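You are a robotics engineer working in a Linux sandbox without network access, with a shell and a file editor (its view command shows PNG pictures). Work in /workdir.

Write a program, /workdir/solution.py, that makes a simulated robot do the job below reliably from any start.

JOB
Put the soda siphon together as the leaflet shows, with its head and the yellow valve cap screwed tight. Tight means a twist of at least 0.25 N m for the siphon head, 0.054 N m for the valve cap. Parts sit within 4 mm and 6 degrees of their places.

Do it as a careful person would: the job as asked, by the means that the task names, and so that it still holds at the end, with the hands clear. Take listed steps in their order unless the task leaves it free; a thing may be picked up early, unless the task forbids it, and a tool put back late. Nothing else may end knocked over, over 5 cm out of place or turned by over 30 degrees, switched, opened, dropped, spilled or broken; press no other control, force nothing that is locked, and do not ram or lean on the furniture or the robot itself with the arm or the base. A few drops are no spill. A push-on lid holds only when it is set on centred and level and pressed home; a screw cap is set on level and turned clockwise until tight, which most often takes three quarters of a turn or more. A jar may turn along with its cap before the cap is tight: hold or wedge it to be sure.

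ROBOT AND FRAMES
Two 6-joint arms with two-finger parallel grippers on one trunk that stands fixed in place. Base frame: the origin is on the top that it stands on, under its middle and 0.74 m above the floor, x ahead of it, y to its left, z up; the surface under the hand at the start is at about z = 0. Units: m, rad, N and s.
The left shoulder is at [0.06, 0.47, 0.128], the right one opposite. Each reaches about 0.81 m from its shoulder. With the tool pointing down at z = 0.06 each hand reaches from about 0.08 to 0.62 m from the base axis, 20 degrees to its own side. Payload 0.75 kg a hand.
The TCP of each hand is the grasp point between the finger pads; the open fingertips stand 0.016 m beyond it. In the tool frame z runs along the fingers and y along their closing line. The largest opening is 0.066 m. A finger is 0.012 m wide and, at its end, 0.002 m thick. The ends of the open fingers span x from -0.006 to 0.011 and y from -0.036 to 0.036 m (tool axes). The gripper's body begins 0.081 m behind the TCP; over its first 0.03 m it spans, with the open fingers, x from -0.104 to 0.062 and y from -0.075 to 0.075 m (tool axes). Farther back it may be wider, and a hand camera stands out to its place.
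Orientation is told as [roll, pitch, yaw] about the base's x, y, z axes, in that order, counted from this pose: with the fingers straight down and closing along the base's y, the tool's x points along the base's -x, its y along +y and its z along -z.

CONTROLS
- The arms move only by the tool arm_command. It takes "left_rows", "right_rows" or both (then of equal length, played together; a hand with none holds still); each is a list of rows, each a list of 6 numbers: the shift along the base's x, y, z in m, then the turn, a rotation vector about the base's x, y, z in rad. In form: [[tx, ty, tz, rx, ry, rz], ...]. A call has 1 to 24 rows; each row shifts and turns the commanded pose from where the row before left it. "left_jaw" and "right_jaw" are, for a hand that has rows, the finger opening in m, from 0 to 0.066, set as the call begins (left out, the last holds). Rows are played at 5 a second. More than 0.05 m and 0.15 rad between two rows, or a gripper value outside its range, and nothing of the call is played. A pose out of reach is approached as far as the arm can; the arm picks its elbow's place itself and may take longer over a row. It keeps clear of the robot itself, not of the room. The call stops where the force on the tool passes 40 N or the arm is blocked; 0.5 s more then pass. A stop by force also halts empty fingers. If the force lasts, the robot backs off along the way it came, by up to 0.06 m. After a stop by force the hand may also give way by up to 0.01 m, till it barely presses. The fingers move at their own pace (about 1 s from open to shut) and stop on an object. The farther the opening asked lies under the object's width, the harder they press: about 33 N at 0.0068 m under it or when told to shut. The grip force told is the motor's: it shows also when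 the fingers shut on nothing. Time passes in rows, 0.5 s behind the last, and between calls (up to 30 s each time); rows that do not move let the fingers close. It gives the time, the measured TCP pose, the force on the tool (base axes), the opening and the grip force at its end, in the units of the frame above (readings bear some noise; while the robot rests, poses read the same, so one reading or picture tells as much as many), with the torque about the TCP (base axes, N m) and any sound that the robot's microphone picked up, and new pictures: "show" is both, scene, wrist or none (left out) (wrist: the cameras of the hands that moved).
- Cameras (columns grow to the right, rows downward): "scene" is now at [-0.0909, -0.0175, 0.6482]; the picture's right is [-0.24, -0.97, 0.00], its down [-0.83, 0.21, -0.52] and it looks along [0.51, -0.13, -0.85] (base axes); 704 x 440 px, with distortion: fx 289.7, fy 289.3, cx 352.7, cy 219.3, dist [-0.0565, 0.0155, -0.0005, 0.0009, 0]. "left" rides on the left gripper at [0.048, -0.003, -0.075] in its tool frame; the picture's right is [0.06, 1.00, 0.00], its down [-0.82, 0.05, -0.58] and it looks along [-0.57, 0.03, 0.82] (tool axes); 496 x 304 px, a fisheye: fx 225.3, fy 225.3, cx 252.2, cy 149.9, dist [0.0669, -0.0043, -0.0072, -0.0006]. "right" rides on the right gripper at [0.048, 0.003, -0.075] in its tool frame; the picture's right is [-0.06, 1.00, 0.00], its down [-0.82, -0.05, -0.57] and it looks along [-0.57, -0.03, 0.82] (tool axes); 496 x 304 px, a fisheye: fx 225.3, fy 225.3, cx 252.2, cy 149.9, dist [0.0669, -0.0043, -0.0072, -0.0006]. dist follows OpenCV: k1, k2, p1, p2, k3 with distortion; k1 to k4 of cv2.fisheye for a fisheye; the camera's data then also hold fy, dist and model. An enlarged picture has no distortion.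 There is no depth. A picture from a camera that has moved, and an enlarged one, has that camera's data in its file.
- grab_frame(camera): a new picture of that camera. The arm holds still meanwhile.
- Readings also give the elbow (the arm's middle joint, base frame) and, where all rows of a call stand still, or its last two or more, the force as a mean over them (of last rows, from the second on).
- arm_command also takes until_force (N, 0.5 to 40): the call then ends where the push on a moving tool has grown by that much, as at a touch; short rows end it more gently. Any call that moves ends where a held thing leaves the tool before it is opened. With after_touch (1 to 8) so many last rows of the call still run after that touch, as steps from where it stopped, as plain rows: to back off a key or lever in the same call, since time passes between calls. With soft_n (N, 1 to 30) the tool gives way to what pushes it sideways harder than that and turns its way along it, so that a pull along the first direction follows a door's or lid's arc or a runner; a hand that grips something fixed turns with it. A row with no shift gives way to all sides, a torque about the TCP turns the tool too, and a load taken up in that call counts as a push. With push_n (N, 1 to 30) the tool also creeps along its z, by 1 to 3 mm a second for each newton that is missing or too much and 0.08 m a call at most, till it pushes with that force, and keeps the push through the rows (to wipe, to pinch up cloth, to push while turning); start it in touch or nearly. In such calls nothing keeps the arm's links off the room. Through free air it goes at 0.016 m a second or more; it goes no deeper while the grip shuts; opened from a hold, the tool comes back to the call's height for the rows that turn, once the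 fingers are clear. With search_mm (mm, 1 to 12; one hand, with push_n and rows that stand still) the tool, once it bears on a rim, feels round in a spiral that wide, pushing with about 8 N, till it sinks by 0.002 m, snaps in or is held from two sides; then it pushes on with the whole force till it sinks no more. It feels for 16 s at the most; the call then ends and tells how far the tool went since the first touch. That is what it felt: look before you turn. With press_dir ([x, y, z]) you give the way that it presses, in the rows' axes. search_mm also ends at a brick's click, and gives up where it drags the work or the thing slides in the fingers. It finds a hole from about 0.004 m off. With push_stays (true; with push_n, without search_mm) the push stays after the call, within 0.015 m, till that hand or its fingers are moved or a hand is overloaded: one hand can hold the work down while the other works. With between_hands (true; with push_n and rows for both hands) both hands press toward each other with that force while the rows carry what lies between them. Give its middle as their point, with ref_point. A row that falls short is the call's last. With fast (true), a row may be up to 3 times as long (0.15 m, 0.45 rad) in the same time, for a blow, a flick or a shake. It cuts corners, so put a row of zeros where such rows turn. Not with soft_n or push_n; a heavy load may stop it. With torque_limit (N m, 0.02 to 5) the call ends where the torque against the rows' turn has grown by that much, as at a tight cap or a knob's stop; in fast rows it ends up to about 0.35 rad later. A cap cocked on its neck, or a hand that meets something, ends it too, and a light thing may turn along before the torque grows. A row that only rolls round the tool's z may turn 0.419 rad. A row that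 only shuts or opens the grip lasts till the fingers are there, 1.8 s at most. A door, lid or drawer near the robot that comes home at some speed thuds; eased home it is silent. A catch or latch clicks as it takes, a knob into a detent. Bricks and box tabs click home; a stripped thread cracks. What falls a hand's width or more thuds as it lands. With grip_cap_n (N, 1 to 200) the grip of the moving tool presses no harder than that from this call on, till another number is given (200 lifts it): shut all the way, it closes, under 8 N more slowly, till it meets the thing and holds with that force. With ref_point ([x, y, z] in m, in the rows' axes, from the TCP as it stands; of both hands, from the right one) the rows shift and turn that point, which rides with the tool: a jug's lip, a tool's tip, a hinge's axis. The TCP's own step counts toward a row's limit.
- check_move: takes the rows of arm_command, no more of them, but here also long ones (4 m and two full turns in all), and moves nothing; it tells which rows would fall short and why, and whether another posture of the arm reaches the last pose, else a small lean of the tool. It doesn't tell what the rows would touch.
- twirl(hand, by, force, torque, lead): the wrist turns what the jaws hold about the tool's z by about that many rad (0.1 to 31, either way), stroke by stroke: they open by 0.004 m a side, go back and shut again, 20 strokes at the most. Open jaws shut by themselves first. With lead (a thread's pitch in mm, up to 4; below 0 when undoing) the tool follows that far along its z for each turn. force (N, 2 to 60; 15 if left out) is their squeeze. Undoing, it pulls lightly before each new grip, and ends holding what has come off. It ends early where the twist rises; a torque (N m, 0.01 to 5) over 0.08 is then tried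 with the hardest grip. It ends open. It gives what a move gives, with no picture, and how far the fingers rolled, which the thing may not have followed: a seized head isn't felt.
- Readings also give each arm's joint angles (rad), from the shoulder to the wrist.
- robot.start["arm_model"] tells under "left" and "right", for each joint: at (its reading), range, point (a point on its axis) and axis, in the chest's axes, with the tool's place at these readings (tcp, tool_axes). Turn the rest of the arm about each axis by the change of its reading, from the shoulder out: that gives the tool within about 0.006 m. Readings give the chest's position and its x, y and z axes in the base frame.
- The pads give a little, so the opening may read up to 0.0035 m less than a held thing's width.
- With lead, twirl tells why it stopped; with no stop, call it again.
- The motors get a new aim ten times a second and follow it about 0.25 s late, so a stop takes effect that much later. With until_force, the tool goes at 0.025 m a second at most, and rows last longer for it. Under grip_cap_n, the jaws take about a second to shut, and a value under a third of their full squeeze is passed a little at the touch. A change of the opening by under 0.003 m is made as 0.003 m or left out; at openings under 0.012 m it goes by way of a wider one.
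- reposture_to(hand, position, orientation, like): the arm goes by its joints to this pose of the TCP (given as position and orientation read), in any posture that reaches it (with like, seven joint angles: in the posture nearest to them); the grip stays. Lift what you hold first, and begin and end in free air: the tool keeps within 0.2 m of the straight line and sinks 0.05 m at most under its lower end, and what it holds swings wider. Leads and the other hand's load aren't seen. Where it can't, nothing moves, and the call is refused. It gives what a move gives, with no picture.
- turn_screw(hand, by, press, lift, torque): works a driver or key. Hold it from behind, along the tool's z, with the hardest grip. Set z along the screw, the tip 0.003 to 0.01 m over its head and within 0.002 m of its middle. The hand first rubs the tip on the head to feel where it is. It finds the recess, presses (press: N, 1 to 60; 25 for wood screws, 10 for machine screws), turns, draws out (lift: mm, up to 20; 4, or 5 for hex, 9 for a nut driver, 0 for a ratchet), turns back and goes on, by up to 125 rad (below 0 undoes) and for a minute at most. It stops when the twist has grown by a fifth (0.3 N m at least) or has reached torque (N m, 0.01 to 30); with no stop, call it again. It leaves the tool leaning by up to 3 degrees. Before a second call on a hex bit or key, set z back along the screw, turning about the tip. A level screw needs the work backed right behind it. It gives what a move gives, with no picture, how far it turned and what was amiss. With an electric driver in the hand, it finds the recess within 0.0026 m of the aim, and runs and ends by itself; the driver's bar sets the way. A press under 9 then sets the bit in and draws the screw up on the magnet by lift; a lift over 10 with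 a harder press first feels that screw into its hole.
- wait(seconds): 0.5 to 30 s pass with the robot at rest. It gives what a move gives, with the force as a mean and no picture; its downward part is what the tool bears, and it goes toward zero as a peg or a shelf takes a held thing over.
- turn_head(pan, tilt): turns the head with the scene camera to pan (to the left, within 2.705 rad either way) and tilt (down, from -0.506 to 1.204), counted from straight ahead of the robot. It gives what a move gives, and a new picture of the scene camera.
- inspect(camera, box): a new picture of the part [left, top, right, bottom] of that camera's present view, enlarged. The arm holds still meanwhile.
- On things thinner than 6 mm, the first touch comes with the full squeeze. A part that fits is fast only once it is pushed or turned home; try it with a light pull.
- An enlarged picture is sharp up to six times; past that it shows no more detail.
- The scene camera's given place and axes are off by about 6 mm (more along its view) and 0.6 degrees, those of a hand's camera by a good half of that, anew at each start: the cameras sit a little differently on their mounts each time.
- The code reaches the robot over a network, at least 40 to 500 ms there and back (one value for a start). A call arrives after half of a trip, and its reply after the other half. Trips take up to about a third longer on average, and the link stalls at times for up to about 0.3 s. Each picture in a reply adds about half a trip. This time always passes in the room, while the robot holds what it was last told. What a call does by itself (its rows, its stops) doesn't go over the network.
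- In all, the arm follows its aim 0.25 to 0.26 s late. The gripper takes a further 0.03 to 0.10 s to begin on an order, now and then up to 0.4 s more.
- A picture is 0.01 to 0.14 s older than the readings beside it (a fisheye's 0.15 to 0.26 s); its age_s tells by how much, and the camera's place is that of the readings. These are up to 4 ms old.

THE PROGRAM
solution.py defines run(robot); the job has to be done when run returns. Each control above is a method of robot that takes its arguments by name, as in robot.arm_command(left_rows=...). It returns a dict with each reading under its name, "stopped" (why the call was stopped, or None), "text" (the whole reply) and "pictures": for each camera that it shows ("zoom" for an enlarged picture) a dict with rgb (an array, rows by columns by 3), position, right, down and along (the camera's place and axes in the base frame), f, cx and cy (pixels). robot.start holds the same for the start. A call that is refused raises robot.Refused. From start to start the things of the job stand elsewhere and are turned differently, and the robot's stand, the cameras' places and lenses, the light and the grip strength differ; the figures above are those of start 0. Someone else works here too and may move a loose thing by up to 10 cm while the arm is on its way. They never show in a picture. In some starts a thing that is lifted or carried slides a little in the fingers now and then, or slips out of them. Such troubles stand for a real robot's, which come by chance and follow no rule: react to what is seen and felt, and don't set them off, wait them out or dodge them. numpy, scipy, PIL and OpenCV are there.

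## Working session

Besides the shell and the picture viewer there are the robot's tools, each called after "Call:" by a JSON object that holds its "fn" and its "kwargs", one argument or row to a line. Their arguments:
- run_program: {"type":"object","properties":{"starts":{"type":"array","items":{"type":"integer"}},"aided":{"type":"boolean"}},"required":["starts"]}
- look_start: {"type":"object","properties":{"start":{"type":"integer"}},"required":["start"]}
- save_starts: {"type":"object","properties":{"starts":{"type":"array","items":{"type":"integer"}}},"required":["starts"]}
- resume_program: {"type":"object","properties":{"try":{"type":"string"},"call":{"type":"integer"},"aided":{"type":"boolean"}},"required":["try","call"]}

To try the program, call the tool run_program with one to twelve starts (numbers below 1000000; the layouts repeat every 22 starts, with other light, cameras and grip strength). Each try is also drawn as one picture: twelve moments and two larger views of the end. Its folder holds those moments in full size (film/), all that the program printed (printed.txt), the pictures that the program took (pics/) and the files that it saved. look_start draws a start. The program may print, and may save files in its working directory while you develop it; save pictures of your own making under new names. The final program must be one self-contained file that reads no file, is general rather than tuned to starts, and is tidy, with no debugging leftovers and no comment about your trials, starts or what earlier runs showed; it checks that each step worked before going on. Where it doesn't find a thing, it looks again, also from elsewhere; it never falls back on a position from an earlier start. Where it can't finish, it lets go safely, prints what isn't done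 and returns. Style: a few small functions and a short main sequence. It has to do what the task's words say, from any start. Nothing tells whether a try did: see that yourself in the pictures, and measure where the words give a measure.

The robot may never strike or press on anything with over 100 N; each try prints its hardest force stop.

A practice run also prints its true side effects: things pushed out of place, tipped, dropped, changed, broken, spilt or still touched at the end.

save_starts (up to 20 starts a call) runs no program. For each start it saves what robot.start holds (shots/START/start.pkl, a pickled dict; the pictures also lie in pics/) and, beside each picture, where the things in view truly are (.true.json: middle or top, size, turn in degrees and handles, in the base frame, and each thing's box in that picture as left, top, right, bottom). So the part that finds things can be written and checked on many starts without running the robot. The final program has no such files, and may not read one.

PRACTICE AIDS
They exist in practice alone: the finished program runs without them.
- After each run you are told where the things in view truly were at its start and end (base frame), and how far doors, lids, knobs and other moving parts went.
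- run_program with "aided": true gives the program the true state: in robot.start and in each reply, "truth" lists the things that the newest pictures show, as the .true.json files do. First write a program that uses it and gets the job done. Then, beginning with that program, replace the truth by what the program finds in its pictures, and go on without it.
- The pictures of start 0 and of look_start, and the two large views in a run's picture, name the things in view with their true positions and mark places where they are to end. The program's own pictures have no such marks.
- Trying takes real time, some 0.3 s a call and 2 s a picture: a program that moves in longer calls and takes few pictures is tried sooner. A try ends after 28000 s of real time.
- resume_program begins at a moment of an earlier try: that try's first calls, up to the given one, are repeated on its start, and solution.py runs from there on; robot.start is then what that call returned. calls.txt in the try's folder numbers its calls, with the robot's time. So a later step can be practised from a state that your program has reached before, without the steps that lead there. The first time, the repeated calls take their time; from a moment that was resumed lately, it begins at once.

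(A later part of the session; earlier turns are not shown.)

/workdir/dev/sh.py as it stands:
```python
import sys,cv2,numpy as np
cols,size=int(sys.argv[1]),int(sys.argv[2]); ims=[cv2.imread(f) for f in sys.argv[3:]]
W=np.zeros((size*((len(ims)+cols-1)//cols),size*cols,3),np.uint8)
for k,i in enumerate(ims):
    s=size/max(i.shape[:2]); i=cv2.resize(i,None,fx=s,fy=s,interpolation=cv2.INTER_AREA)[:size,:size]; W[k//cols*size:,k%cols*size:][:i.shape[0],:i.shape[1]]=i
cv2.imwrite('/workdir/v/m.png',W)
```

View /workdir/runs/025_start45/film.png

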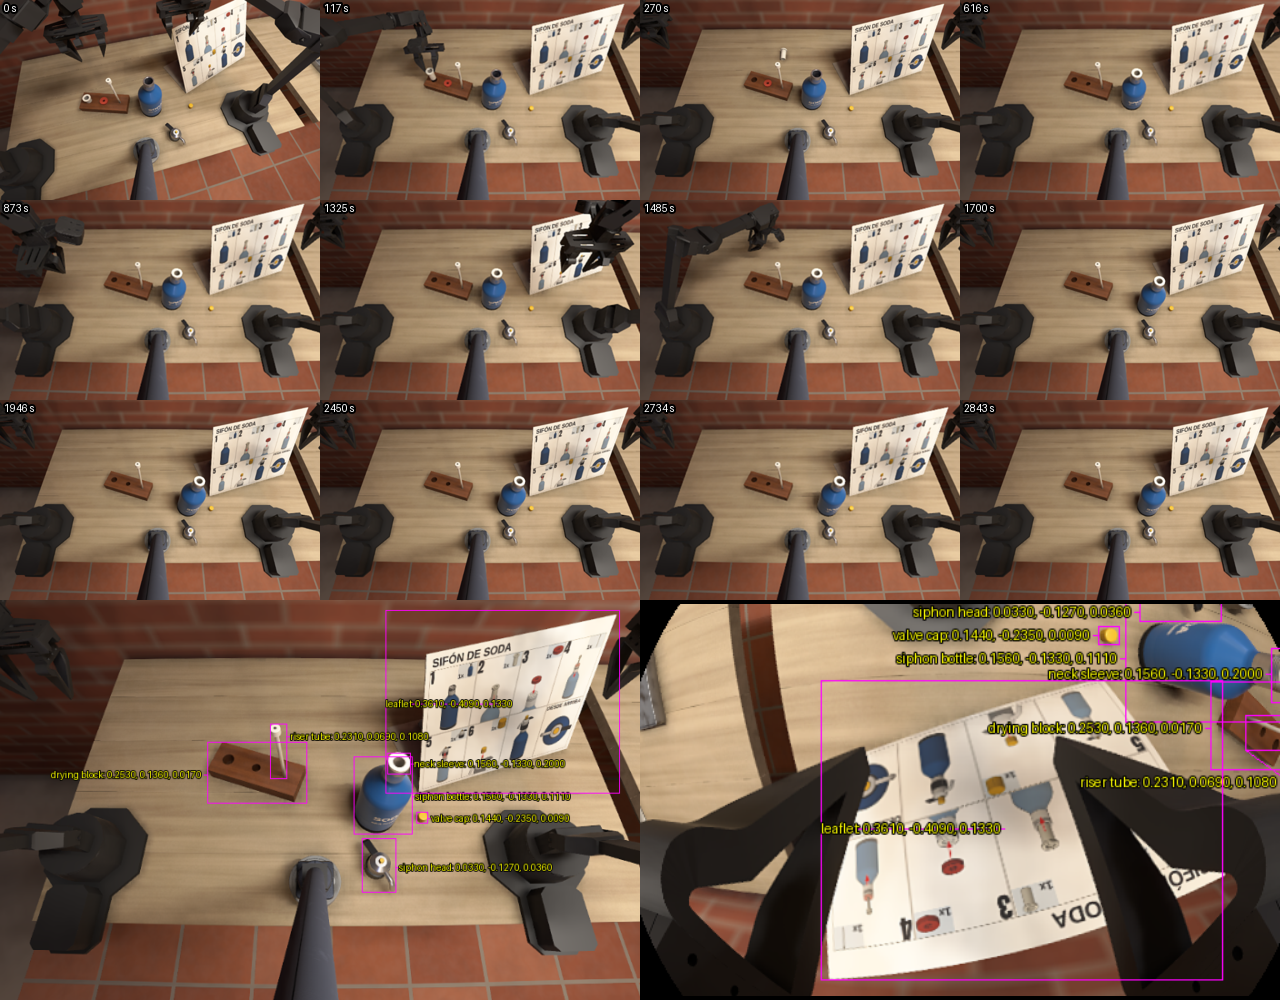

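```bash
cd /workdir; cut -c1-215 runs/025_start47/log.txt | grep -v "glide by\|jaws\|see s\.\|l.bot.*r.bot" | sed 's/np.float64//g' | awk 'NR>8' | head -95
```

```text
[ 30   31s   54w  15c]   locate s.sle 90/207 d11.2 (array([196., 250.,  33.]), -90) (array([212., 254.,  34.]), -98.0)
[ 32   31s   56w  15c]   locate s.rin 90/159 d11.6 (array([186., 183.,  35.]), -90) (array([202., 185.,  35.]), -98.0)
[ 34   31s   58w  16c]   locate s.cap 91/61 d7.3 (array([ 170., -320.,    9.]), -90) (array([ 190., -327.,    9.]), -119.0)
[ 34   31s   58w  16c] grips 4.2 [('left', (0.6), 0.0025, True, (0.6)), ('right', (68.6), 0.0025, True, (0.9))]
[ 37   61s   67w  17c] left move by [ -35. -186. -136.] to [234. 264. 133.] err [-2.4  1.3  2. ] [0.  0.6 0. ] q [-0.53 -0.02  2.04 -0.46  1.55  2.37] w 0.066
[ 39   62s   69w  17c]   see l.sle 83/248 d21.5  | [ 51.9 305.5  33.8] tilt [-0.  0.] true [ 49. 309.  34.] 0 y-98.0 off[-0.7 -0.6  0.7 -2.6  1.4  0. ]
[ 51   73s   76w  18c]   see l.sle 91/263 d0.3  | [ 52.5 305.4  33.8] tilt [-0.  0.] true [ 49. 309.  34.] 0 y-98.0 off[-0.7 -0.7  0.7 -2.5  1.2  0.1]
[ 66   86s   86w  18c]   see l.sle 92/276 d0.3  | [ 52.7 305.3  33.8] tilt [-0.  0.] true [ 49. 309.  34.] 0 y-98.0 off[-0.7 -0.7  0.7 -2.5  1.2  0.1]
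[ 77   98s   98w  18c]   see l.sle 87/289 d0.3  | [ 52.8 304.7  75.9] tilt [-0.3  0.1] true [ 49. 309.  76.] 0 y-98.0 off[-0.7 -0.7  0.7 -2.4  1.2  0.1]
[ 79  106s  107w  20c]    !! arm_command None ['heard: thud']
[ 80  108s  108w  20c] FORCED DROP neck sleeve [244.  54. 253.]
[ 80  108s  108w  20c] left move by [ -57. -303.  204.] to [146. -50. 313.] err [ 95.5 105.1 -48.3] [  9.  -18.6 -18.9] q [-1.05  0.13  1.33 -0.18  1.36  1.26] w 0.0
[ 80  108s  108w  20c] SETBACK forced drop
[ 82  109s  110w  20c]   see l.sle 13/131 d6.2, l.sle 0/158 d5.3  | [104.5 108.9 232.5] tilt [  5.6 -19.8] true [161. 223.  15.] 84 y-37.0 off[-0.7 -0.7  0.7 -2.4  1.2  0.1]
[ 84  111s  114w  21c]   see l.sle 27/63 d33.9  | [104.6 108.7 232.6] tilt [  5.6 -19.8] true [161. 223.  15.] 84 y-37.0 off[-0.7 -0.7  0.7 -2.4  1.2  0.1]
[ 84  111s  114w  21c] SETBACK the neck sleeve is not where it was seen
[ 87  125s  122w  23c] left move by [ 28. 395.   5.] to [270. 450. 270.] err [ 3.2 -1.4 -1.2] [ 0.   0.6 -0. ] q [-0.08 -0.39  1.82  0.03  1.79 -0.09] w 0.0
[107  130s  150w  31c]   locate s.sle 12/244 d2.5, s.sle 22/162 d2.6, s.sle 2/263 d10.7, s.sle 5/200 d1.6, s.sle 12/231 d4.4, s.sle 9/242 d1.6, s.sle 7/218 d0.9, s.sle 16/160 d26.2, s.sle 14/330 d2.4, s.sle 79/161 d
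[111  145s  154w  32c] grips 4.2 [('left', (2.4), 0.0025, True, (0.8)), ('right', (283.3), 0.0025, True, (-1.8))]
[114  157s  161w  33c] left move by [  64. -226. -183.] to [346. 232.  87.] err [-2.2  1.6  2.7] [ 0.8 -0.5 -0.1] q [-0.36  0.2   1.94 -0.7   1.23 -1.07] w 0.0655
[116  158s  163w  34c]   see l.sle 82/226 d15.0  | [158.4 223.6  14.9] tilt [-69.1  46.9] true [161. 223.  15.] 84 y-37.0 off[ 0.1 -0.6  0.1 -1.1  2.5 -0.2]
[126  167s  169w  34c]   see l.sle 88/321 d2.4  | [158.4 223.1  15. ] tilt [-69.   47.3] true [161. 223.  15.] 84 y-37.0 off[ 0.1 -0.5  0.2 -1.1  2.6 -0.2]
[138  178s  177w  35c]   see l.sle 68/318 d1.9  | [158.8 221.9  15.1] tilt [-69.1  47.7] true [161. 223.  15.] 84 y-37.0 off[ 0.1 -0.4  0.3 -1.1  2.7 -0.2]
[146  187s  185w  35c]   see l.sle 75/290 d0.6  | [157.5 222.   29.2] tilt [-70.   46.8] true [161. 222.  30.] 85 y-35.0 off[ 0.1 -0.4  0.3 -0.9  2.8 -0. ]
[147  192s  191w  37c]    !! arm_command stopped in row 7 (left hand): the held thing left the tool; the commanded pose is now the measured one ['stopped in row 7 (left hand): the held thing left the tool; the comma
[147  192s  191w  37c] left move by [-174. -244.  274.] to [151. -48. 313.] err [ 178.3  229.5 -237.4] [ 45.8  99.1 118.8] q [-0.5   0.25  1.94 -0.76  1.05 -0.93] w 0.0
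[147  192s  191w  37c] SETBACK the left arm was stopped (stopped in row 7 (left hand): the held thing left the tool; the commanded pose is now the measured one)
[149  193s  193w  38c]   see l.sle 1/148 d6.0, l.sle 1/152 d4.0  | [161.2 208.8  66.1] tilt [-66.5  50.9] true [131. 233.  15.] 84 y162.0 off[ 0.1 -0.4  0.3 -0.9  2.8 -0. ]
[151  195s  196w  38c]   see   | [161.3 208.6  66.3] tilt [-66.5  50.9] true [131. 233.  15.] 84 y162.0 off[ 0.1 -0.4  0.3 -0.9  2.8 -0. ]
[151  195s  196w  38c] SETBACK the neck sleeve is not where it was seen
[154  208s  204w  40c] left move by [-59. 269. 194.] to [270. 450. 270.] err [ 0.4 -0.  -5.9] [0.4 0.8 0.5] q [-0.09 -0.4   1.85  0.01  1.75 -0.1 ] w 0.0
[176  214s  232w  48c]   locate s.sle 13/252 d1.1, s.sle 12/265 d0.4, s.sle 28/246 d7.8, s.sle 2/202 d10.5, s.sle 9/243 d2.8, s.sle 12/89 d1.6, s.sle 10/216 d21.4, s.sle 11/331 d2.6, s.sle 81/153 d0.9, s.sle 12/210 
[178  226s  235w  48c] grips 4.2 [('left', (4.9), 0.0025, True, (0.9)), ('right', (324.0), 0.0025, True, (-1.8))]
[181  238s  242w  49c] left move by [  14. -211. -173.] to [296. 241.  92.] err [-0.8  0.9  3.4] [ 0.8 -0.4 -0.1] q [-0.44 -0.05  2.21 -0.67  1.   -1.35] w 0.066
[183  240s  244w  50c]   see l.sle 82/228 d15.9  | [128.4 230.9  15. ] tilt [-78.8  28.2] true [131. 233.  15.] 84 y162.0 off[-0.1 -0.6  0.1 -1.6  2.4 -0.2]
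[199  254s  253w  50c]   see l.sle 87/318 d1.9  | [128.4 230.2  15. ] tilt [-78.7  28.6] true [131. 233.  15.] 84 y162.0 off[-0.1 -0.5  0.2 -1.6  2.5 -0.2]
[212  266s  261w  50c]   see l.sle 87/309 d1.6  | [128.6 229.5  15.1] tilt [-78.9  28.7] true [131. 233.  15.] 84 y162.0 off[-0.1 -0.4  0.3 -1.6  2.5 -0.2]
[221  276s  269w  50c]   see l.sle 83/280 d3.5  | [128.2 224.   31.3] tilt [-74.   26.8] true [132. 233.  26.] 77 y159.0 off[-0.1 -0.7  0.1 -3.4  3.6 -0.4]
[224  290s  283w  52c] left move by [-136. -246.  267.] to [151. -47. 312.] err [ 1.2 -1.3 -2.7] [ 0.6 -0.1  0.1] q [-1.22  0.2   1.23 -0.45  1.08  0.76] w 0.0331
[227  302s  293w  53c] right move by [ 21. 321. -50.] to [ 240. -131.  280.] err [ 2.3  0.3 -0.4] [-0.1 -0.1 -0.3] q [ 0.74  0.07  1.47  0.7   1.68 -1.65] w 0.066
[229  303s  295w  54c]   see r.bot 79/250 d27.2  | [  0.1   0.  111. ] tilt [-0.   0.1] true [  0.   0. 111.] 0 y-79.0 off[ 1.1 -0.4  0.3  3.2 -1.6 -2.2]
[231  305s  297w  54c]   see l.sle 77/289 d0.1  | [ -2.3   1.4 275.5] tilt [0.4 0. ] true [  5.  -4. 278.] 1 y-35.0 off[-0.1 -0.6  0.1 -3.3  3.7 -0.4]
[236  311s  306w  56c] left move by [ -6.   3. -17.] to [154. -49. 294.] err [-1.1  0.7  1.4] [-0.1 -0.  -0.2] q [-1.24  0.19  1.3  -0.45  1.05  0.76] w 0.0329
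[271  347s  346w  63c] left move by [ 8. 28. 35.] to [162. -18. 284.] err [ 0.7 -0.1 -3.8] [0.3 0.3 0. ] q [-1.18  0.08  1.52 -0.55  0.95  0.92] w 0.0518
[275  348s  351w  65c] seated [-0.5   0.16 -0.04] [ 0.  0. -0.]
[275  348s  351w  65c] ==== checkpoint sealing ring call 275
[275  348s  351w  65c] grips 2.0 [('left', (3.4), 0.007, True, (0.5)), ('right', (131.9), 0.007, True, (0.8))]
[277  362s  358w  67c] right move by [ -10. -330.   41.] to [ 220. -450.  330.] err [-2.6  1.1 -0.6] [0.  0.1 0.3] q [ 0.1  -0.51  1.7  -0.04  2.09  0.15] w 0.066
[280  374s  365w  68c] left move by [  -5.  219. -159.] to [158. 200. 124.] err [-0.1 -1.2  3. ] [-0.  -0.5  0.1] q [-1.51 -0.33  2.35  0.59  0.91 -1.25] w 0.0648
[282  376s  367w  68c]   see l.rin 90/163 d8.3  | [ 37.6 239.7  35. ] tilt [-0.  0.] true [ 39. 240.  35.] 0 y-99.0 off[-0.7 -1.6  1.1 -3.6  0.6 -0.8]
[295  387s  373w  69c]   see l.rin 88/213 d1.0  | [ 38.1 240.2  35. ] tilt [-0.  0.] true [ 39. 240.  35.] 0 y-99.0 off[-0.7 -1.5  1.2 -3.4  0.6 -0.7]
[308  399s  380w  69c]   see l.rin 85/217 d0.6  | [ 38.  239.9  35. ] tilt [0. 0.] true [ 39. 240.  35.] 0 y-99.0 off[-0.7 -1.4  1.2 -3.4  0.6 -0.7]
[320  413s  389w  69c]   see l.rin 78/168 d1.2  | [ 38.3 238.7  58.4] tilt [-0.2 -0.6] true [ 41. 239.  58.] 1 y-98.0 off[-0.7 -1.4  1.2 -3.5  0.4 -0.7]
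[322  420s  396w  71c]    !! arm_command None ['heard: thud']
[323  424s  398w  71c] FORCED DROP sealing ring [257. 171. 296.]
[323  424s  398w  71c] left move by [ -39. -239.  206.] to [150. -55. 283.] err [ 98.6 232.   30.4] [-18.3 -19.1  10.8] q [-1.31 -0.47  2.02  0.82  0.93 -1.08] w 0.0
[323  424s  398w  71c] SETBACK forced drop
[325  425s  400w  71c]   see l.rin 1/71 d6.9  | [104.7 227.1 297.3] tilt [-16.4 -20.7] true [239. 181.   7.] 180 y-114.0 off[-0.7 -1.4  1.2 -3.5  0.4 -0.7]
[327  427s  402w  72c]   see l.rin 4/167 d19.6  | [104.9 227.1 298. ] tilt [-16.5 -20.8] true [239. 181.   7.] 180 y-114.0 off[-0.7 -1.4  1.2 -3.5  0.4 -0.7]
[327  427s  402w  72c] SETBACK the sealing ring is not where it was seen
[330  441s  410w  73c] left move by [ 21. 273. -45.] to [270. 450. 270.] err [ 0.2 -0.4 -0.9] [ 0.1  0.4 -0.3] q [-0.08 -0.38  1.82  0.05  1.81 -0.07] w 0.0
[349  446s  435w  82c]   locate s.rin 47/155 d11.6, s.rin 8/186 d0.3, s.rin 7/192 d1.4, s.rin 7/182 d1.3, s.rin 5/161 d0.5, s.rin 1/188 d8.7, s.rin 7/197 d5.2, s.rin 7/176 d1.5, s.rin 7/185 d1.3, s.rin 36/149 d0.6, 
[351  459s  438w  83c] grips 0 [('left', (26.9), 0.003, False, (-2.4)), ('right', (27.3), 0.003, False, (-2.4))]
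[354  476s  448w  84c] left move by [ 150. -312. -190.] to [429. 151.  80.] err [0.3 1.1 4. ] [0.2 0.2 0.2] q [-0.47  0.79  1.   -0.63  1.77  2.15] w 0.0646
[356  477s  450w  85c]   see l.rin 68/197 d18.8  | [235.5 181.5   7. ] tilt [-180.     0.2] true [239. 181.   7.] 180 y-114.0 off[-0.1 -0.4  0.4 -1.8  2.5  1.2]
[379  498s  464w  86c]   see l.rin 70/204 d0.8  | [235.6 180.8   7. ] tilt [-176.3  -36.3] true [239. 181.   7.] 180 y-114.0 off[-0.1 -0.4  0.5 -1.8  2.4  1.3]
[391  509s  472w  86c]   see l.rin 70/208 d1.0  | [236.1 180.3   7. ] tilt [-166.6   68. ] true [239. 181.   7.] 180 y-114.0 off[-0.1 -0.4  0.5 -1.9  2.4  1.3]
[399  520s  482w  87c]   see l.rin 68/147 d1.1  | [237.7 179.7  22.4] tilt [115.7 136.6] true [241. 180.  23.] 179 y-113.0 off[-0.1 -0.4  0.5 -1.9  2.4  1.3]
[402  538s  503w  89c] left move by [-3. -2. 47.] to [391. 124.  82.] err [-1.1  0.7  1.5] [-0.  -0.7 -0.3] q [-0.57  0.82  0.98 -0.6   1.8  -0.95] w 0.0305
[419  557s  522w  89c] left move by [34. 13. 45.] to [425. 137.  66.] err [ 0.6 -0.1  5. ] [-0.1 -0.3 -0.1] q [-0.51  0.95  0.77 -0.6   1.89 -0.95] w 0.0492
[419  557s  522w  89c] SETBACK the sealing ring has to be taken anew
[422  571s  533w  90c] left move by [-156.  313.  199.] to [270. 450. 270.] err [  1.3  -0.7 -10. ] [0.2 0.9 0.4] q [-0.09 -0.4   1.86  0.02  1.75 -0.12] w 0.0492
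[443  577s  567w  99c]   locate s.rin 36/160 d3.0, s.rin 7/184 d0.4, s.rin 6/186 d1.6, s.rin 7/161 d1.0, s.rin 9/191 d0.9, s.rin 6/173 d11.2, s.rin 7/206 d6.5, s.rin 8/171 d0.9, s.rin 8/166 d0.5, s.rin 8/186 d2.1, s
[443  577s  567w  99c] grips 2.1 [('left', (6.2), 0.007, True, (1.1)), ('right', (13.6), 0.007, True, (1.1))]
[446  602s  577w 101c] left move by [  50. -352. -165.] to [332. 103.  95.] err [-1.4  0.9  2. ] [-0.1  0.5  0.2] q [-1.15  0.38  1.58  0.55  1.23  1.38] w 0.0653
[448  603s  580w 102c]   see l.rin 70/158 d25.8  | [227.6 176.8  17.5] tilt [ 34.  -83.9] true [231. 175.  17.] 90 y114.0 off[-0.5 -0.7  0.8 -3.   2.5 -0. ]
[463  617s  591w 102c]   see l.rin 74/172 d1.7  | [227.8 176.3  17.5] tilt [ 34.4 -83.8] true [231. 175.  17.] 90 y114.0 off[-0.5 -0.7  0.9 -3.1  2.7 -0. ]
[482  635s  603w 103c]   see l.rin 80/167 d1.4  | [227.8 175.4  17.5] tilt [ 34.6 -83.8] true [231. 175.  17.] 90 y114.0 off[-0.5 -0.7  1.  -3.1  2.7 -0. ]
[495  650s  617w 103c]   see l.rin 61/124 d0.8  | [229.4 173.9  34.1] tilt [ 34.6 -84. ] true [232. 173.  33.] 90 y114.0 off[-0.5 -0.6  1.  -3.1  2.6  0.1]
[497  663s  633w 105c] left move by [-218. -161.  240.] to [146. -49. 281.] err [-0.1  0.2 -1.9] [0.6 0.4 0.4] q [-1.63  0.11  1.58  1.    0.78 -1.2 ] w 0.0295
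[501  678s  651w 106c] right move by [-170.  346.  -53.] to [  47. -115.  280.] err [ 1.2 -1.4 -0.5] [-0.4 -0.2 -0.1] q [ 1.97 -0.15  1.72 -0.7   1.5   1.48] w 0.066
[503  679s  654w 107c]   see r.bot 71/196 d38.5  | [  0.2   0.1 111. ] tilt [-0.   0.1] true [  0.   0. 111.] 0 y-79.0 off[ 1.6 -0.3 -0.3  3.  -1.9 -0.9]
[505  681s  658w 108c]   see l.rin 61/113 d6.8  | [ -1.8  -6.6 264.1] tilt [1.7 1.3] true [  2.  -7. 266.] 3 y-95.0 off[-0.5 -0.9  0.8 -2.7  2.2  0.1]
[510  693s  678w 114c] left move by [ -6.  11. -22.] to [142. -38. 262.] err [ 1.3 -1.6  0.7] [-0.1 -0.2 -0.2] q [-1.65  0.1   1.7   1.15  0.75 -1.36] w 0.0295
[535  725s  731w 126c] left move by [-23.  27.  27.] to [124. -17. 279.] err [-0.6  1.  -3. ] [ 0.1 -0.   0.2] q [-1.72  0.02  1.74  1.12  0.83 -1.36] w 0.0485
[539  727s  739w 131c] seated [0.13 0.42 0.14] [-0. -0. -0.]
[539  727s  739w 131c] ==== checkpoint riser tube call 539
[539  727s  739w 132c] grips 12.4 [('left', (0.1), 0.007, True, (0.9)), ('right', (5.3), 0.007, True, (0.7))]
[542  746s  751w 133c] right move by [ 193. -333.   53.] to [ 220. -450.  330.] err [-0.4  1.2  0.1] [ 0.5  0.3 -0.2] q [ 0.07 -0.51  1.71 -0.02  2.08  0.11] w 0.066
[544  753s  757w 135c] left move by [ 19. 174. -14.] to [142. 159. 264.] err [-0.3  0.8  1. ] [ 0.4 -0.  -0.3] q [-1.67 -0.54  2.19  0.81  0.92 -1.05] w 0.0485
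[546  755s  758w 135c]   see l.tub 79/159 d8.6  | [ 23.9 170.3 108.1] tilt [-0. -0.] true [ 29. 171. 108.] 0 y-99.0 off[-0.1 -1.   0.4 -3.7  0.9 -0.7]
[558  766s  766w 135c]   see l.tub 80/178 d1.0  | [ 24.5 170.6 108.1] tilt [-0.1 -0. ] true [ 29. 171. 108.] 0 y-99.0 off[-0.2 -1.   0.3 -4.   1.2 -0.5]
[570  776s  773w 135c]   see l.tub 87/183 d0.5  | [ 24.7 171.2 108. ] tilt [-0.2 -0.1] true [ 29. 171. 108.] 0 y-99.0 off[-0.2 -1.   0.2 -4.2  1.5 -0.5]
[582  789s  787w 136c]   see l.tub 78/135 d0.3  | [ 25.4 171.4 151.9] tilt [-0.2 -0.6] true [ 30. 171. 152.] 0 y-98.0 off[-0.2 -1.   0.2 -4.1  1.5 -0.5]
[584  797s  796w 138c]    !! arm_command None ['heard: thud, thud']
```

```bash
cd /workdir; ls runs/025_start47/o14[4-6]* runs/025_start47/o22[01]* runs/025_start45/o16[78]* runs/025_start45/o24[34]* runs/022_start26/o540*; python3 dev/sh.py 3 480 runs/025_start47/o138_left_sleeve.jpg runs/025_start47/o146_left_sleeve.jpg runs/025_start47/o221_left_sleeve.jpg runs/025_start45/o168_left_sleeve.jpg runs/025_start45/o244_left_sleeve.jpg runs/022_start26/o540_right_head.jpg; sed 's/np.float64//g' runs/025_start47/log.txt | awk '/^\[(12[6-9]|13[0-9]|14[0-7]|21[2-9]|22[0-1]) /' | cut -c1-250
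```

```text
runs/022_start26/o540_right_head.jpg
runs/025_start45/o168_left_sleeve.jpg
runs/025_start45/o244_left_sleeve.jpg
runs/025_start47/o1440_right_head.jpg
runs/025_start47/o1441_right_head.jpg
runs/025_start47/o1442_right_head.jpg
runs/025_start47/o1443_right_head.jpg
runs/025_start47/o1449_scene_bottle.jpg
runs/025_start47/o1451_scene_head.jpg
runs/025_start47/o1452_scene_head.jpg
runs/025_start47/o1453_scene_head.jpg
runs/025_start47/o1455_scene_head.jpg
runs/025_start47/o1456_scene_head.jpg
runs/025_start47/o1457_scene_head.jpg
runs/025_start47/o1458_scene_head.jpg
runs/025_start47/o1459_scene_head.jpg
runs/025_start47/o1460_scene_head.jpg
runs/025_start47/o1462_scene_head.jpg
runs/025_start47/o1463_scene_head.jpg
runs/025_start47/o1464_scene_head.jpg
runs/025_start47/o1465_scene_head.jpg
runs/025_start47/o1466_scene_head.jpg
runs/025_start47/o1467_scene_head.jpg
runs/025_start47/o1468_scene_head.jpg
runs/025_start47/o1469_scene_head.jpg
runs/025_start47/o146_left_sleeve.jpg
runs/025_start47/o2201_left_head.jpg
runs/025_start47/o2202_left_head.jpg
runs/025_start47/o2203_left_head.jpg
runs/025_start47/o2204_left_head.jpg
runs/025_start47/o2205_left_head.jpg
runs/025_start47/o2208_left_head.jpg
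runs/025_start47/o2209_left_head.jpg
runs/025_start47/o2210_left_head.jpg
runs/025_start47/o2211_left_head.jpg
runs/025_start47/o2214_left_head.jpg
runs/025_start47/o2215_left_head.jpg
runs/025_start47/o221_left_sleeve.jpg
[126  167s  169w  34c]   see l.sle 88/321 d2.4  | [158.4 223.1  15. ] tilt [-69.   47.3] true [161. 223.  15.] 84 y-37.0 off[ 0.1 -0.5  0.2 -1.1  2.6 -0.2]
[136  177s  175w  34c] left glide by [ -7.1 -14.5 -22.9] err [-0.1  0.3 -1.6] [-0.  -0.2 -0.2] left 25 22 18 16 11 7 3 1 -1 -1 side 2.0 0.6 0.7 0.9 0.4 1.4 1.4 0.7 0.8 1.1 F [-1.5, -0.1, -1.6] w 0.0655
[138  178s  177w  35c]   see l.sle 68/318 d1.9  | [158.8 221.9  15.1] tilt [-69.1  47.7] true [161. 223.  15.] 84 y-37.0 off[ 0.1 -0.4  0.3 -1.1  2.7 -0.2]
[140  181s  179w  35c] left glide by [ 0.9 -1.8  1.8] err [-0.6 -0.8  0.5] [-0.5 -0.2  0.3] left 0 -1 side 0.4 0.9 F [2.5, -0.9, -0.2] w 0.0655
[141  183s  181w  35c] left jaws 0.0 {'grip_cap_n': 200} -> 0.0331 33.2
[144  186s  183w  35c] left glide by [ 0.  0. 15.] err [-0.6  0.1 -0.7] [-0.3 -0.2  0.4] left 7 1 1 side 1.0 0.4 0.6 F [0.9, 1.0, -0.9] w 0.0331
[146  187s  185w  35c]   see l.sle 75/290 d0.6  | [157.5 222.   29.2] tilt [-70.   46.8] true [161. 222.  30.] 85 y-35.0 off[ 0.1 -0.4  0.3 -0.9  2.8 -0. ]
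[147  192s  191w  37c]    !! arm_command stopped in row 7 (left hand): the held thing left the tool; the commanded pose is now the measured one ['stopped in row 7 (left hand): the held thing left the tool; the commanded pose is now the measured one']
[147  192s  191w  37c] left move by [-174. -244.  274.] to [151. -48. 313.] err [ 178.3  229.5 -237.4] [ 45.8  99.1 118.8] q [-0.5   0.25  1.94 -0.76  1.05 -0.93] w 0.0
[147  192s  191w  37c] SETBACK the left arm was stopped (stopped in row 7 (left hand): the held thing left the tool; the commanded pose is now the measured one)
[212  266s  261w  50c]   see l.sle 87/309 d1.6  | [128.6 229.5  15.1] tilt [-78.9  28.7] true [131. 233.  15.] 84 y162.0 off[-0.1 -0.4  0.3 -1.6  2.5 -0.2]
[215  270s  262w  50c] left glide by [-0.  -1.1  0.5] err [-0.1 -0.2  0.2] [0.4 0.1 0.1] left 1 -0 -0 side 0.4 0.3 0.2 F [-4.0, 1.4, -2.6] w 0.066
[216  272s  264w  50c] left jaws 0.0 {'grip_cap_n': 200} -> 0.0334 33.3
[219  275s  267w  50c] left glide by [ 0.  0. 15.] err [ 0.4 -0.8 -0.6] [-0.9 -0.9  0. ] left 9 2 1 side 0.1 0.1 0.9 F [0.8, -0.7, 0.4] w 0.0331
[221  276s  269w  50c]   see l.sle 83/280 d3.5  | [128.2 224.   31.3] tilt [-74.   26.8] true [132. 233.  26.] 77 y159.0 off[-0.1 -0.7  0.1 -3.4  3.6 -0.4]
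```

View /workdir/v/m.png

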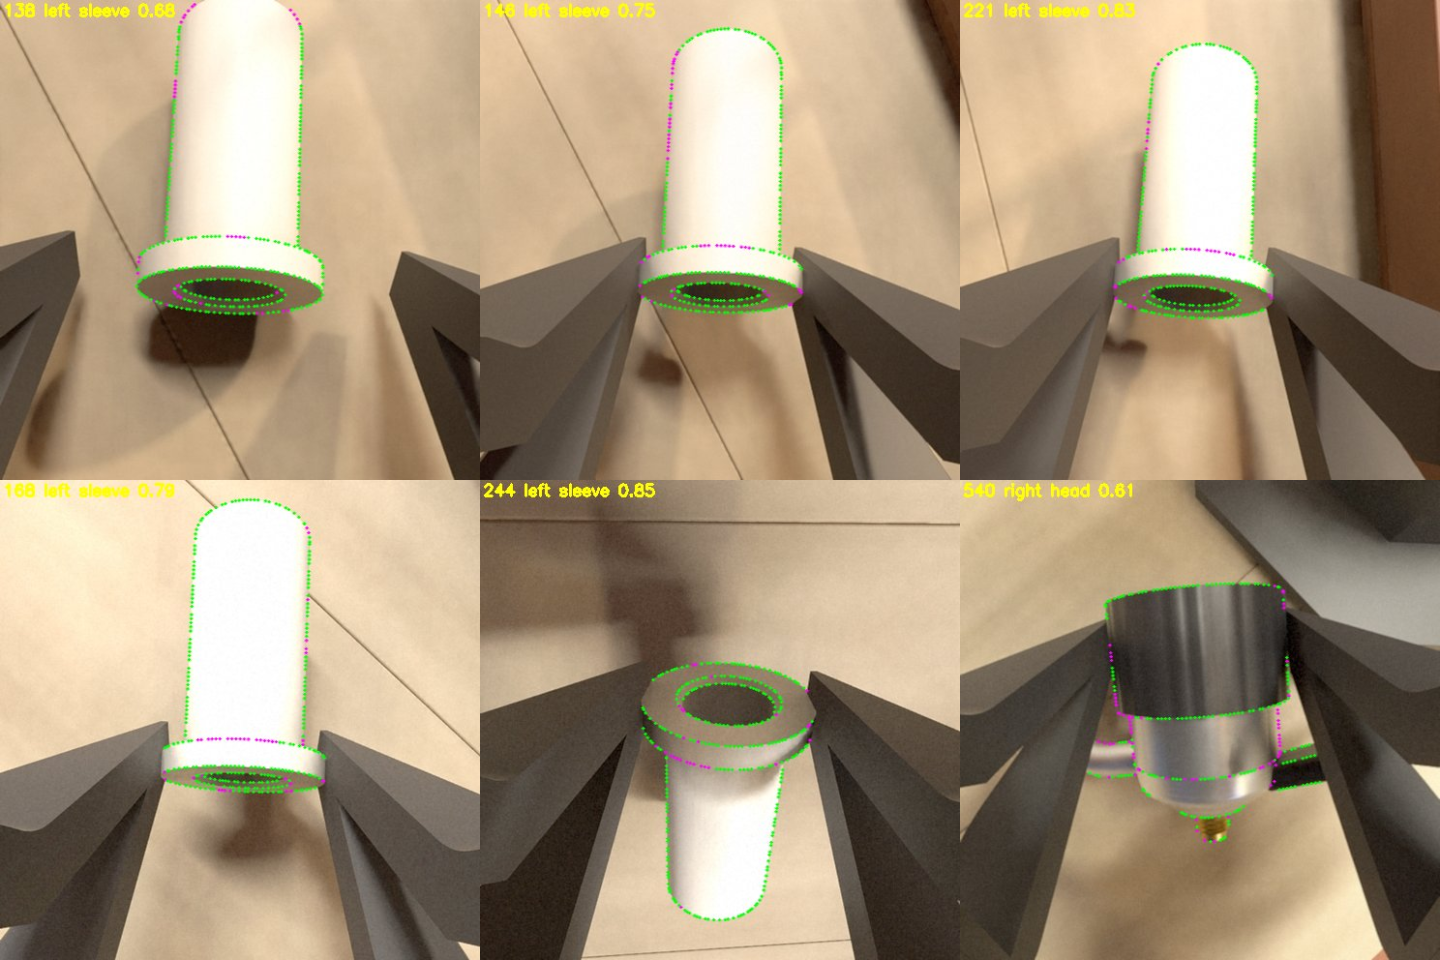

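```bash
cd /workdir; sed 's/np.float64//g' runs/025_start47/log.txt | awk '/^\[58[2-9]/{f=1} f' | grep -v "see s\.\|l.bot.*r.bot" | sed 's/ left [-0-9 ]* side [0-9. ]* F/ F/; s/ off\[.*//' | cut -c1-200 | head -105
```

```text
[582  789s  787w 136c]   see l.tub 78/135 d0.3  | [ 25.4 171.4 151.9] tilt [-0.2 -0.6] true [ 30. 171. 152.] 0 y-98.0
[584  797s  796w 138c]    !! arm_command None ['heard: thud, thud']
[585  799s  797w 138c] left jaws 0.0 {} -> 0.0 23.1
[585  799s  797w 138c] FORCED DROP riser tube [220. 209. 475.]
[585  799s  797w 138c] left move by [ -22. -170.  215.] to [155. -49. 470.] err [ 58.2 264.5  17.4] [-14.3  -5.2  37.9] q [-1.42 -0.59  1.6   0.73  1.16 -0.65] w 0.0
[585  799s  797w 138c] SETBACK forced drop
[587  800s  799w 139c]   see l.tub 9/81 d5.1, l.tub 1/76 d1.3  | [ 78.1 246.3 389.7] tilt [-11.7  -9.5] true [-44. 313.  26.] 100 y-137.0
[589  802s  802w 139c]   see l.tub 1/77 d1.3  | [ 78.1 246.2 390.2] tilt [-11.7  -9.5] true [-44. 313.  26.] 100 y-137.0
[589  802s  802w 139c] SETBACK the riser tube is not where it was seen
[592  816s  812w 141c] left move by [  57.  234. -218.] to [270. 450. 270.] err [ 0.1 -1.8  2.1] [-0.1 -0.4 -0. ] q [-0.09 -0.4   1.84  0.06  1.79 -0.09] w 0.0
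[610  817s  859w 160c]   locate s.tub 8/176 d4.6, s.tub 12/289 d11.3, s.tub 27/225 d2.1, s.tub 23/209 d2.8, s.tub 17/189 d9.8, s.tub 30/234 d3.4, s.tub 1/198 d18.8, s.tub 10/81 d0.9, s.tub 13/104 d7.7
[614  844s  865w 161c] grips 12.3 [('left', (10.3), 0.007, True, (-1.8)), ('right', (1034.1), 0.007, True, (-1.8))]
[615  847s  866w 161c] left jaws 0.049 {} -> 0.0485 0.0
[617  858s  874w 162c] left move by [-224. -139. -172.] to [ 55. 323.  97.] err [-1.2 -0.1  0.4] [-0.3 -0.2  0.1] q [-1.57 -0.62  2.56 -0.03  1.23 -0.74] w 0.0485
[619  859s  877w 163c]   see l.tub 68/102 d14.7  | [-44.3 311.4  29.6] tilt [-78.  -65.7] true [-44. 313.  26.] 100 y-137.0
[627  868s  882w 163c] left glide by [  9.2  -1.1 -47.7] err [-0.3  0.5  0.1] [ 0.2 -0.1  0.1] F [-0.4, -0.8, -1.3] w 0.0485
[629  869s  884w 163c]   see l.tub 63/171 d0.8  | [-44.7 311.4  28.7] tilt [-77.5 -65.2] true [-44. 313.  26.] 100 y-137.0
[632  872s  887w 163c]    !! arm_command None ["left hand out of reach, approached as far as the arm can: row 1 (row 1: the arm would meet the robot's body; short by 0.004 m and 0.0 rad)"]
[633  873s  888w 163c]    !! arm_command None ["left hand out of reach, approached as far as the arm can: row 1 (row 1: the arm would meet the robot's body; short by 0.004 m and 0.0 rad)"]
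[634  874s  889w 163c] left glide by [ -0.5  -0.  -30.4] err [ 2.4 -1.  29.1] [ 0.4 -0.2  0.7] F [-1.0, -0.1, -6.4] w 0.0485
[634  874s  889w 163c] SETBACK the hand does not get to the riser tube
[637  888s  898w 165c] left move by [214. 126. 221.] to [270. 450. 270.] err [ 0.2 -3.6  7.6] [0.1 0.2 0.4] q [-0.1  -0.42  1.81  0.03  1.82 -0.11] w 0.0485
[645  895s  908w 168c] grips 12.3 [('left', (18.1), 0.007, True, (-1.3)), ('left', (18.8), -0.07, False, (1.5)), ('right', (1051.2), 0.007, True, (-1.8)), ('right', (33.6), -0.07, False, (2.2))]
[646  899s  910w 168c] left jaws 0.049 {} -> 0.0485 0.0
[649  915s  921w 170c] left move by [-261. -121. -185.] to [ 13. 334.  95.] err [2.2 1.6 2.4] [-0.3 -0.3  0.1] q [-2.49 -0.4   2.54  0.41  1.42 -1.79] w 0.0485
[651  916s  923w 170c]   see l.tub 60/134 d20.9  | [-37.4 310.1  24.9] tilt [-73.  -66.7] true [-44. 313.  26.] 100 y-137.0
[653  919s  926w 170c]    !! arm_command stopped in row 1 (left hand): the force on the tool passed its limit at 48 N (the readings are from after the stop) (hand on the robot's body); the commanded p
[653  919s  926w 170c] SETBACK the left arm was stopped (stopped in row 1 (left hand): the force on the tool passed its limit at 48 N (the readings are from after the stop) (hand on the robot's body);
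[657  937s  938w 172c] left move by [257. 104. 173.] to [270. 450. 270.] err [-1.1 -1.3 -3.2] [-0.2  0.8  0.2] q [-0.08 -0.41  1.86  0.04  1.78 -0.08] w 0.0485
[665  944s  949w 175c] grips 12.3 [('left', (19.5), 0.007, True, (1.6)), ('left', (18.8), -0.07, False, (1.5)), ('right', (1029.8), 0.007, True, (-1.8)), ('right', (33.7), -0.07, False, (2.2))]
[666  948s  951w 175c] left jaws 0.049 {} -> 0.0485 0.1
[669  962s  961w 177c] left move by [-183. -177. -155.] to [ 94. 283. 109.] err [-0.9  0.9  1.3] [0.7 0.5 0. ] q [-1.52 -0.62  2.53  0.13  1.08  2.45] w 0.0485
[671  963s  963w 178c]   see l.tub 64/172 d20.1  | [-38.  307.9  26.9] tilt [-76.4 -64.8] true [-44. 313.  26.] 100 y-137.0
[680  973s  969w 178c] left glide by [  9.8 -10.4 -65.7] err [ 0.1  0.5 -0.1] [ 0.4 -0.1  0.1] F [-0.1, 1.9, -2.9] w 0.0485
[682  974s  972w 179c]   see l.tub 43/177 d5.3, l.tub 37/178 d5.0  | [-38.  307.9  26.9] tilt [-76.4 -64.8] true [-44. 313.  26.] 100 y-137.0
[684  976s  975w 180c]   see l.tub 75/176 d18.0  | [-37.9 308.3  27.9] tilt [-77.2 -64.8] true [-44. 313.  26.] 100 y-137.0
[691  984s  980w 180c] left glide by [  5.7 -11.1 -14. ] err [ 0.4  0.3 -0.4] [-0.2 -0.2 -0.2] F [-0.4, -0.3, -0.2] w 0.0485
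[693  985s  982w 180c]   see l.tub 86/180 d0.9  | [-38.1 308.1  27.3] tilt [-77.1 -64.3] true [-44. 313.  26.] 100 y-137.0
[699  991s  985w 180c] left glide by [-0.4 -0.8  0.4] err [-0.4 -0.2 -0.1] [-0.7 -0.  -0.1] F [-1.6, 0.8, -3.4] w 0.0485
[700  993s  987w 180c] left jaws 0.0 {'grip_cap_n': 200} -> 0.0067 32.8
[711 1003s  996w 180c] left glide by [ 0.  0. 15.] err [-0.1  0.8  0.7] [-0.1  0.1  0.2] F [1.4, -4.5, 0.8] w 0.0067
[713 1004s  998w 180c]   see l.tub 89/103 d0.9  | [-39.2 307.7  43.4] tilt [-78.1 -62.8] true [-45. 313.  42.] 100 y-139.0
[715 1018s 1012w 183c] left move by [313. 108.  29.] to [414. 379.  77.] err [-3.   0.2  0.7] [0.3 0.  0.2] q [-0.25  0.13  1.93  0.04  1.07  1.85] w 0.0067
[729 1031s 1021w 183c] left glide by [  3.   -0.2 -66.7] err [ 0.7 -0.2  7.4] [-0.4  0.   0.2] F [-3.0, -1.2, 3.5] w 0.0067
[730 1032s 1022w 183c] left jaws 0.0257 {} -> 0.0257 0.0
[731 1036s 1024w 183c] left move by [-0.  0. 60.] to [415. 380.  78.] err [ 1.7  1.5 -0.5] [-0.3 -0.1 -0.1] q [-0.23  0.14  1.92  0.02  1.06  1.88] w 0.0257
[731 1036s 1024w 183c] SETBACK the riser tube has to be taken anew
[734 1049s 1031w 184c] left move by [-147.   69.  192.] to [270. 450. 270.] err [ 1.8 -0.6 -2.3] [0.3 0.7 0.1] q [-0.09 -0.4   1.85  0.03  1.79 -0.08] w 0.0257
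[753 1052s 1064w 197c]   locate s.tub 24/234 d2.4, s.tub 23/203 d1.8, s.tub 29/213 d7.9, s.tub 14/156 d4.4, s.tub 6/188 d1.2, s.tub 8/98 d0.4, s.tub 14/154 d4.6, s.tub 19/155 d4.5, s.tub 25/156 d11.4,
[755 1070s 1067w 197c] grips 12.3 [('left', (5.4), 0.007, True, (0.9)), ('right', (497.5), 0.007, True, (0.7))]
[756 1072s 1068w 197c] left jaws 0.049 {} -> 0.0487 0.1
[758 1081s 1074w 199c] left move by [  77. -179. -186.] to [353. 277.  81.] err [-0.8 -0.5  3.6] [-0.5  0.4  0.2] q [-0.9   0.22  1.91  0.59  1.32  0.93] w 0.0487
[760 1082s 1076w 199c]   see l.tub 77/155 d19.3  | [270.9 454.6   7. ] tilt [ 76.7 -44.7] true [264. 457.   7.] 88 y-28.0
[767 1089s 1080w 199c] left glide by [ 24.4  17.2 -38.8] err [-0.4  0.5  0.7] [-0.1  0.2  0. ] F [0.8, 0.4, -1.8] w 0.0487
[769 1091s 1081w 199c]   see l.tub 76/176 d1.1  | [270.5 454.1   7. ] tilt [ 76.7 -44.6] true [264. 457.   7.] 88 y-28.0
[780 1101s 1087w 199c] left glide by [  7.3  12.  -26.2] err [-0.5  0.2 -0.8] [0.2 0.2 0.1] F [2.1, -0.9, -2.5] w 0.0487
[782 1102s 1089w 200c]   see l.tub 82/177 d1.4  | [270.1 453.1   7.9] tilt [ 77.  -45.1] true [264. 457.   7.] 88 y-28.0
[785 1106s 1091w 200c] left glide by [ 0.4 -1.3  1.4] err [ 0.1 -0.1  0.4] [ 0.2 -0.1 -0.1] F [-0.8, 1.0, -1.7] w 0.0487
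[786 1108s 1092w 200c] left jaws 0.0 {'grip_cap_n': 200} -> 0.0163 33.4
[790 1112s 1095w 200c] left glide by [ 0.  0. 15.] err [-0.6 -0.1 -0.1] [-0.4 -0.5  0.1] F [-0.7, 0.4, -0.1] w 0.0163
[792 1113s 1098w 200c]   see l.tub 72/98 d1.2  | [270.8 447.8  25. ] tilt [ 80.2 -46.1] true [264. 457.  22.] 88 y-28.0
[795 1129s 1113w 203c] left move by [-223. -350.  441.] to [148. -47. 470.] err [ 1.1 -0.3 -2. ] [0.5 0.1 0. ] q [-1.56  0.26  0.66  0.51  1.34 -0.42] w 0.0163
[796 1130s 1114w 203c] right jaws 0.066 {} -> 0.066 0.1
[799 1144s 1127w 204c] right move by [-167.  348.  -52.] to [  49. -115.  280.] err [-0.5 -0.8  0.8] [-0.  0.  0.] q [ 1.97 -0.15  1.72 -0.7   1.49  1.48] w 0.066
[801 1146s 1130w 205c]   see r.bot 68/194 d36.5  | [  0.2   0.1 111. ] tilt [-0.   0.1] true [  0.   0. 111.] 0 y-79.0
[803 1148s 1133w 206c]   see l.tub 69/133 d0.7  | [ -2.2  -2.3 356.5] tilt [-1.8 -2.3] true [  7.   4. 371.] 4 y22.0
[806 1150s 1139w 208c]   see r.bot 79/123 d0.3, s.bot 82/103 d7.3, ODDS s.bottle, r.rin 88/102 d0.7, s.rin 91/141 d8.5, r.tub 79/67 d16.2, s.tub 87/80 d16.3, s.bot 83/99 d0.9  | [  7.1   4.  371.7] ti
[807 1155s 1142w 208c] left move by [ -4.  -9. -22.] to [143. -55. 438.] err [-1.5 -3.5 -3. ] [ 0.1 -0.  -0.1] q [-1.57  0.32  0.63  0.49  1.38 -0.43] w 0.0163
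[810 1156s 1146w 209c]   see r.bot 73/134 d0.5, s.bot 91/127 d0.5, r.rin 88/136 d1.0, s.rin 88/164 d0.6, r.tub 81/80 d3.7, s.tub 97/81 d3.2  | [ -1.5  -2.7 345.9] tilt [0.1 0.1] true [ -2.  -3. 345.] 
[822 1169s 1156w 209c] left glide by [ 1.6  3.1 -2.8] err [-0.3  2.1  4.6] [0.  0.3 0.1] F [0.0, 1.4, -4.5] w 0.0163
[825 1170s 1160w 210c]   see r.bot 77/137 d0.4, s.bot 90/132 d0.3, r.rin 88/141 d0.5, s.rin 87/180 d0.5, r.tub 86/75 d2.5, s.tub 97/93 d1.7  | [  0.2   3.3 346. ] tilt [0.3 0.1] true [  0.   3. 345.] 
[827 1173s 1163w 210c] left glide by [ -0.1  -3.1 -21.4] err [ 1.1  2.4 10.7] [ 1.1 -0.   0.4] F [1.0, -2.3, 0.0] w 0.0163
[830 1175s 1168w 210c]   see r.bot 76/139 d0.1, s.bot 88/132 d0.4, r.rin 91/123 d1.5, s.rin 80/175 d1.1, r.tub 86/88 d2.8, s.tub 97/76 d1.5  | [  1.5   0.7 335.9] tilt [ 0.9 -0.2] true [  1.   1. 335.
[844 1189s 1196w 210c] left glide by [ -1.7  -1.  -79.4] err [-0.  -0.8 -2.1] [ 0.7 -0.  -0.2] F [0.3, -7.8, 5.3] w 0.0163
[848 1190s 1204w 212c]   see r.bot 77/128 d0.7, l.rin 0/40 d1.0, r.rin 86/128 d3.1, l.tub 46/95 d3.8, r.tub 88/81 d3.3, l.tub 51/95 d1.4  | [ -3.6  -3.6 254. ] tilt [ 1.8 -0.4] true [ -2.  -3. 254.] 2
[861 1205s 1231w 212c] left glide by [  3.9   5.1 -67.5] err [-1.2 -0.4 -0.8] [ 0.3  0.3 -0.2] F [0.7, -1.1, -0.1] w 0.0163
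[871 1219s 1276w 219c] left glide by [  1.4   2.1 -33. ] err [-0.1 -0.1  0. ] [-0.   0.6 -0.7] F [0.3, -3.4, 0.2] w 0.0163
[876 1227s 1290w 223c] left jaws 0.0353 {} -> 0.0355 0.0
[877 1230s 1292w 223c] left move by [-15.  27.  33.] to [132. -21. 279.] err [ 1.7  3.6 -2.4] [ 0.4 -0.  -0.1] q [-1.58 -0.02  1.66  0.66  0.75 -0.82] w 0.0355
[881 1231s 1298w 226c] seated [1.61 0.3  0.29] [ 0.01 -0.02  0.  ]
[881 1231s 1298w 226c] ==== checkpoint siphon head call 881
[881 1231s 1298w 226c] grips 0.0 [('left', (73.5), 0.014, True, (0.6)), ('right', (2.1), 0.014, True, (0.0))]
[883 1246s 1307w 227c] left move by [130. 465. -19.] to [270. 450. 270.] err [-0.5 -1.4  4.5] [-0.2 -0.4  0.4] q [-0.1  -0.4   1.81  0.03  1.81 -0.07] w 0.0355
[884 1247s 1309w 227c] right jaws 0.066 {} -> 0.066 0.1
[887 1260s 1318w 229c] right move by [ 123.  -93. -174.] to [ 152. -208.  104.] err [-0.2 -0.9 -0.2] [-0.1  0.4  0. ] q [ 1.19 -0.17  2.2  -0.04  1.16 -1.66] w 0.066
[889 1262s 1321w 230c]   see r.hea 70/333 d12.2  | [  -0.7 -154.    35.6] tilt [-0.   0.1] true [   1. -154.   36.] 0 y-104.0
[898 1272s 1327w 230c] right glide by [ 11.6   2.4 -48.3] err [-0.6 -0.1 -0.9] [-0.1 -0.  -0.1] F [0.8, -0.5, -2.2] w 0.066
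[900 1273s 1329w 231c]   see r.hea 74/383 d1.1  | [  -0.5 -153.6   35.6] tilt [-0.  0.] true [   1. -154.   36.] 0 y-104.0
[911 1284s 1337w 231c] right glide by [  0.7   0.1 -28.2] err [ 0.7 -0.2 -0.8] [ 0.1  0.3 -0. ] F [-0.5, -0.1, -2.8] w 0.066
[913 1286s 1338w 231c]   see r.hea 77/364 d0.4  | [  -0.3 -154.    35.6] tilt [0. 0.] true [   1. -154.   36.] 0 y-104.0
[919 1292s 1342w 231c] right glide by [-0.8  0.1  1.1] err [-0.   0.4 -0.5] [-0.1 -0.  -0.1] F [0.6, 1.4, -0.5] w 0.066
[920 1294s 1344w 231c] right jaws 0.0 {'grip_cap_n': 200} -> 0.0494 32.8
[926 1300s 1350w 231c] right glide by [ 0.  0. 15.] err [-0.4  0.3  0.8] [ 0.3 -0.2  0. ] F [1.4, 1.5, -0.5] w 0.0494
[928 1301s 1353w 232c]   see r.hea 78/315 d0.3  | [  -0.8 -153.6   51.5] tilt [ 0.2 -0.2] true [   1. -154.   51.] 0 y-104.0
[930 1309s 1363w 234c]    !! arm_command None ['heard: thud, thud']
[931 1312s 1366w 234c]    !! arm_command None ['heard: thud']
[931 1312s 1366w 234c] right jaws 0.0 {} -> 0.0 25.6
[931 1312s 1366w 234c] FORCED DROP siphon head [ 131. -124.  325.]
[931 1312s 1366w 234c] right move by [  1. 154. 250.] to [157. -54. 291.] err [-24.8 -78.6  58.5] [ 16.9   8.6 -32.1] q [ 1.22 -0.16  1.38  0.1   1.68 -2.32] w 0.0
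[931 1312s 1366w 234c] SETBACK forced drop
[933 1314s 1369w 235c]   see r.hea 21/151 d7.6, r.hea 14/187 d2.5  | [-24.2 -81.8 359.3] tilt [18.4  3.5] true [ 294. -815. -717.] 102 y-155.0
[935 1317s 1372w 236c]   see r.hea 5/118 d26.3, r.hea 4/97 d4.9  | [-24.4 -82.3 359.9] tilt [18.3  3.3] true [ 294. -815. -717.] 102 y-155.0
[935 1317s 1372w 236c] SETBACK the siphon head is not where it was seen
[939 1335s 1383w 238c] right move by [  88. -317.  -21.] to [ 220. -450.  330.] err [ 1.4  1.2 -0.8] [-0.   0.3 -0.1] q [ 0.07 -0.5   1.7  -0.04  2.09  0.12] w 0.0
[942 1338s 1385w 238c] left jaws 0.066 {} -> 0.066 0.1
```

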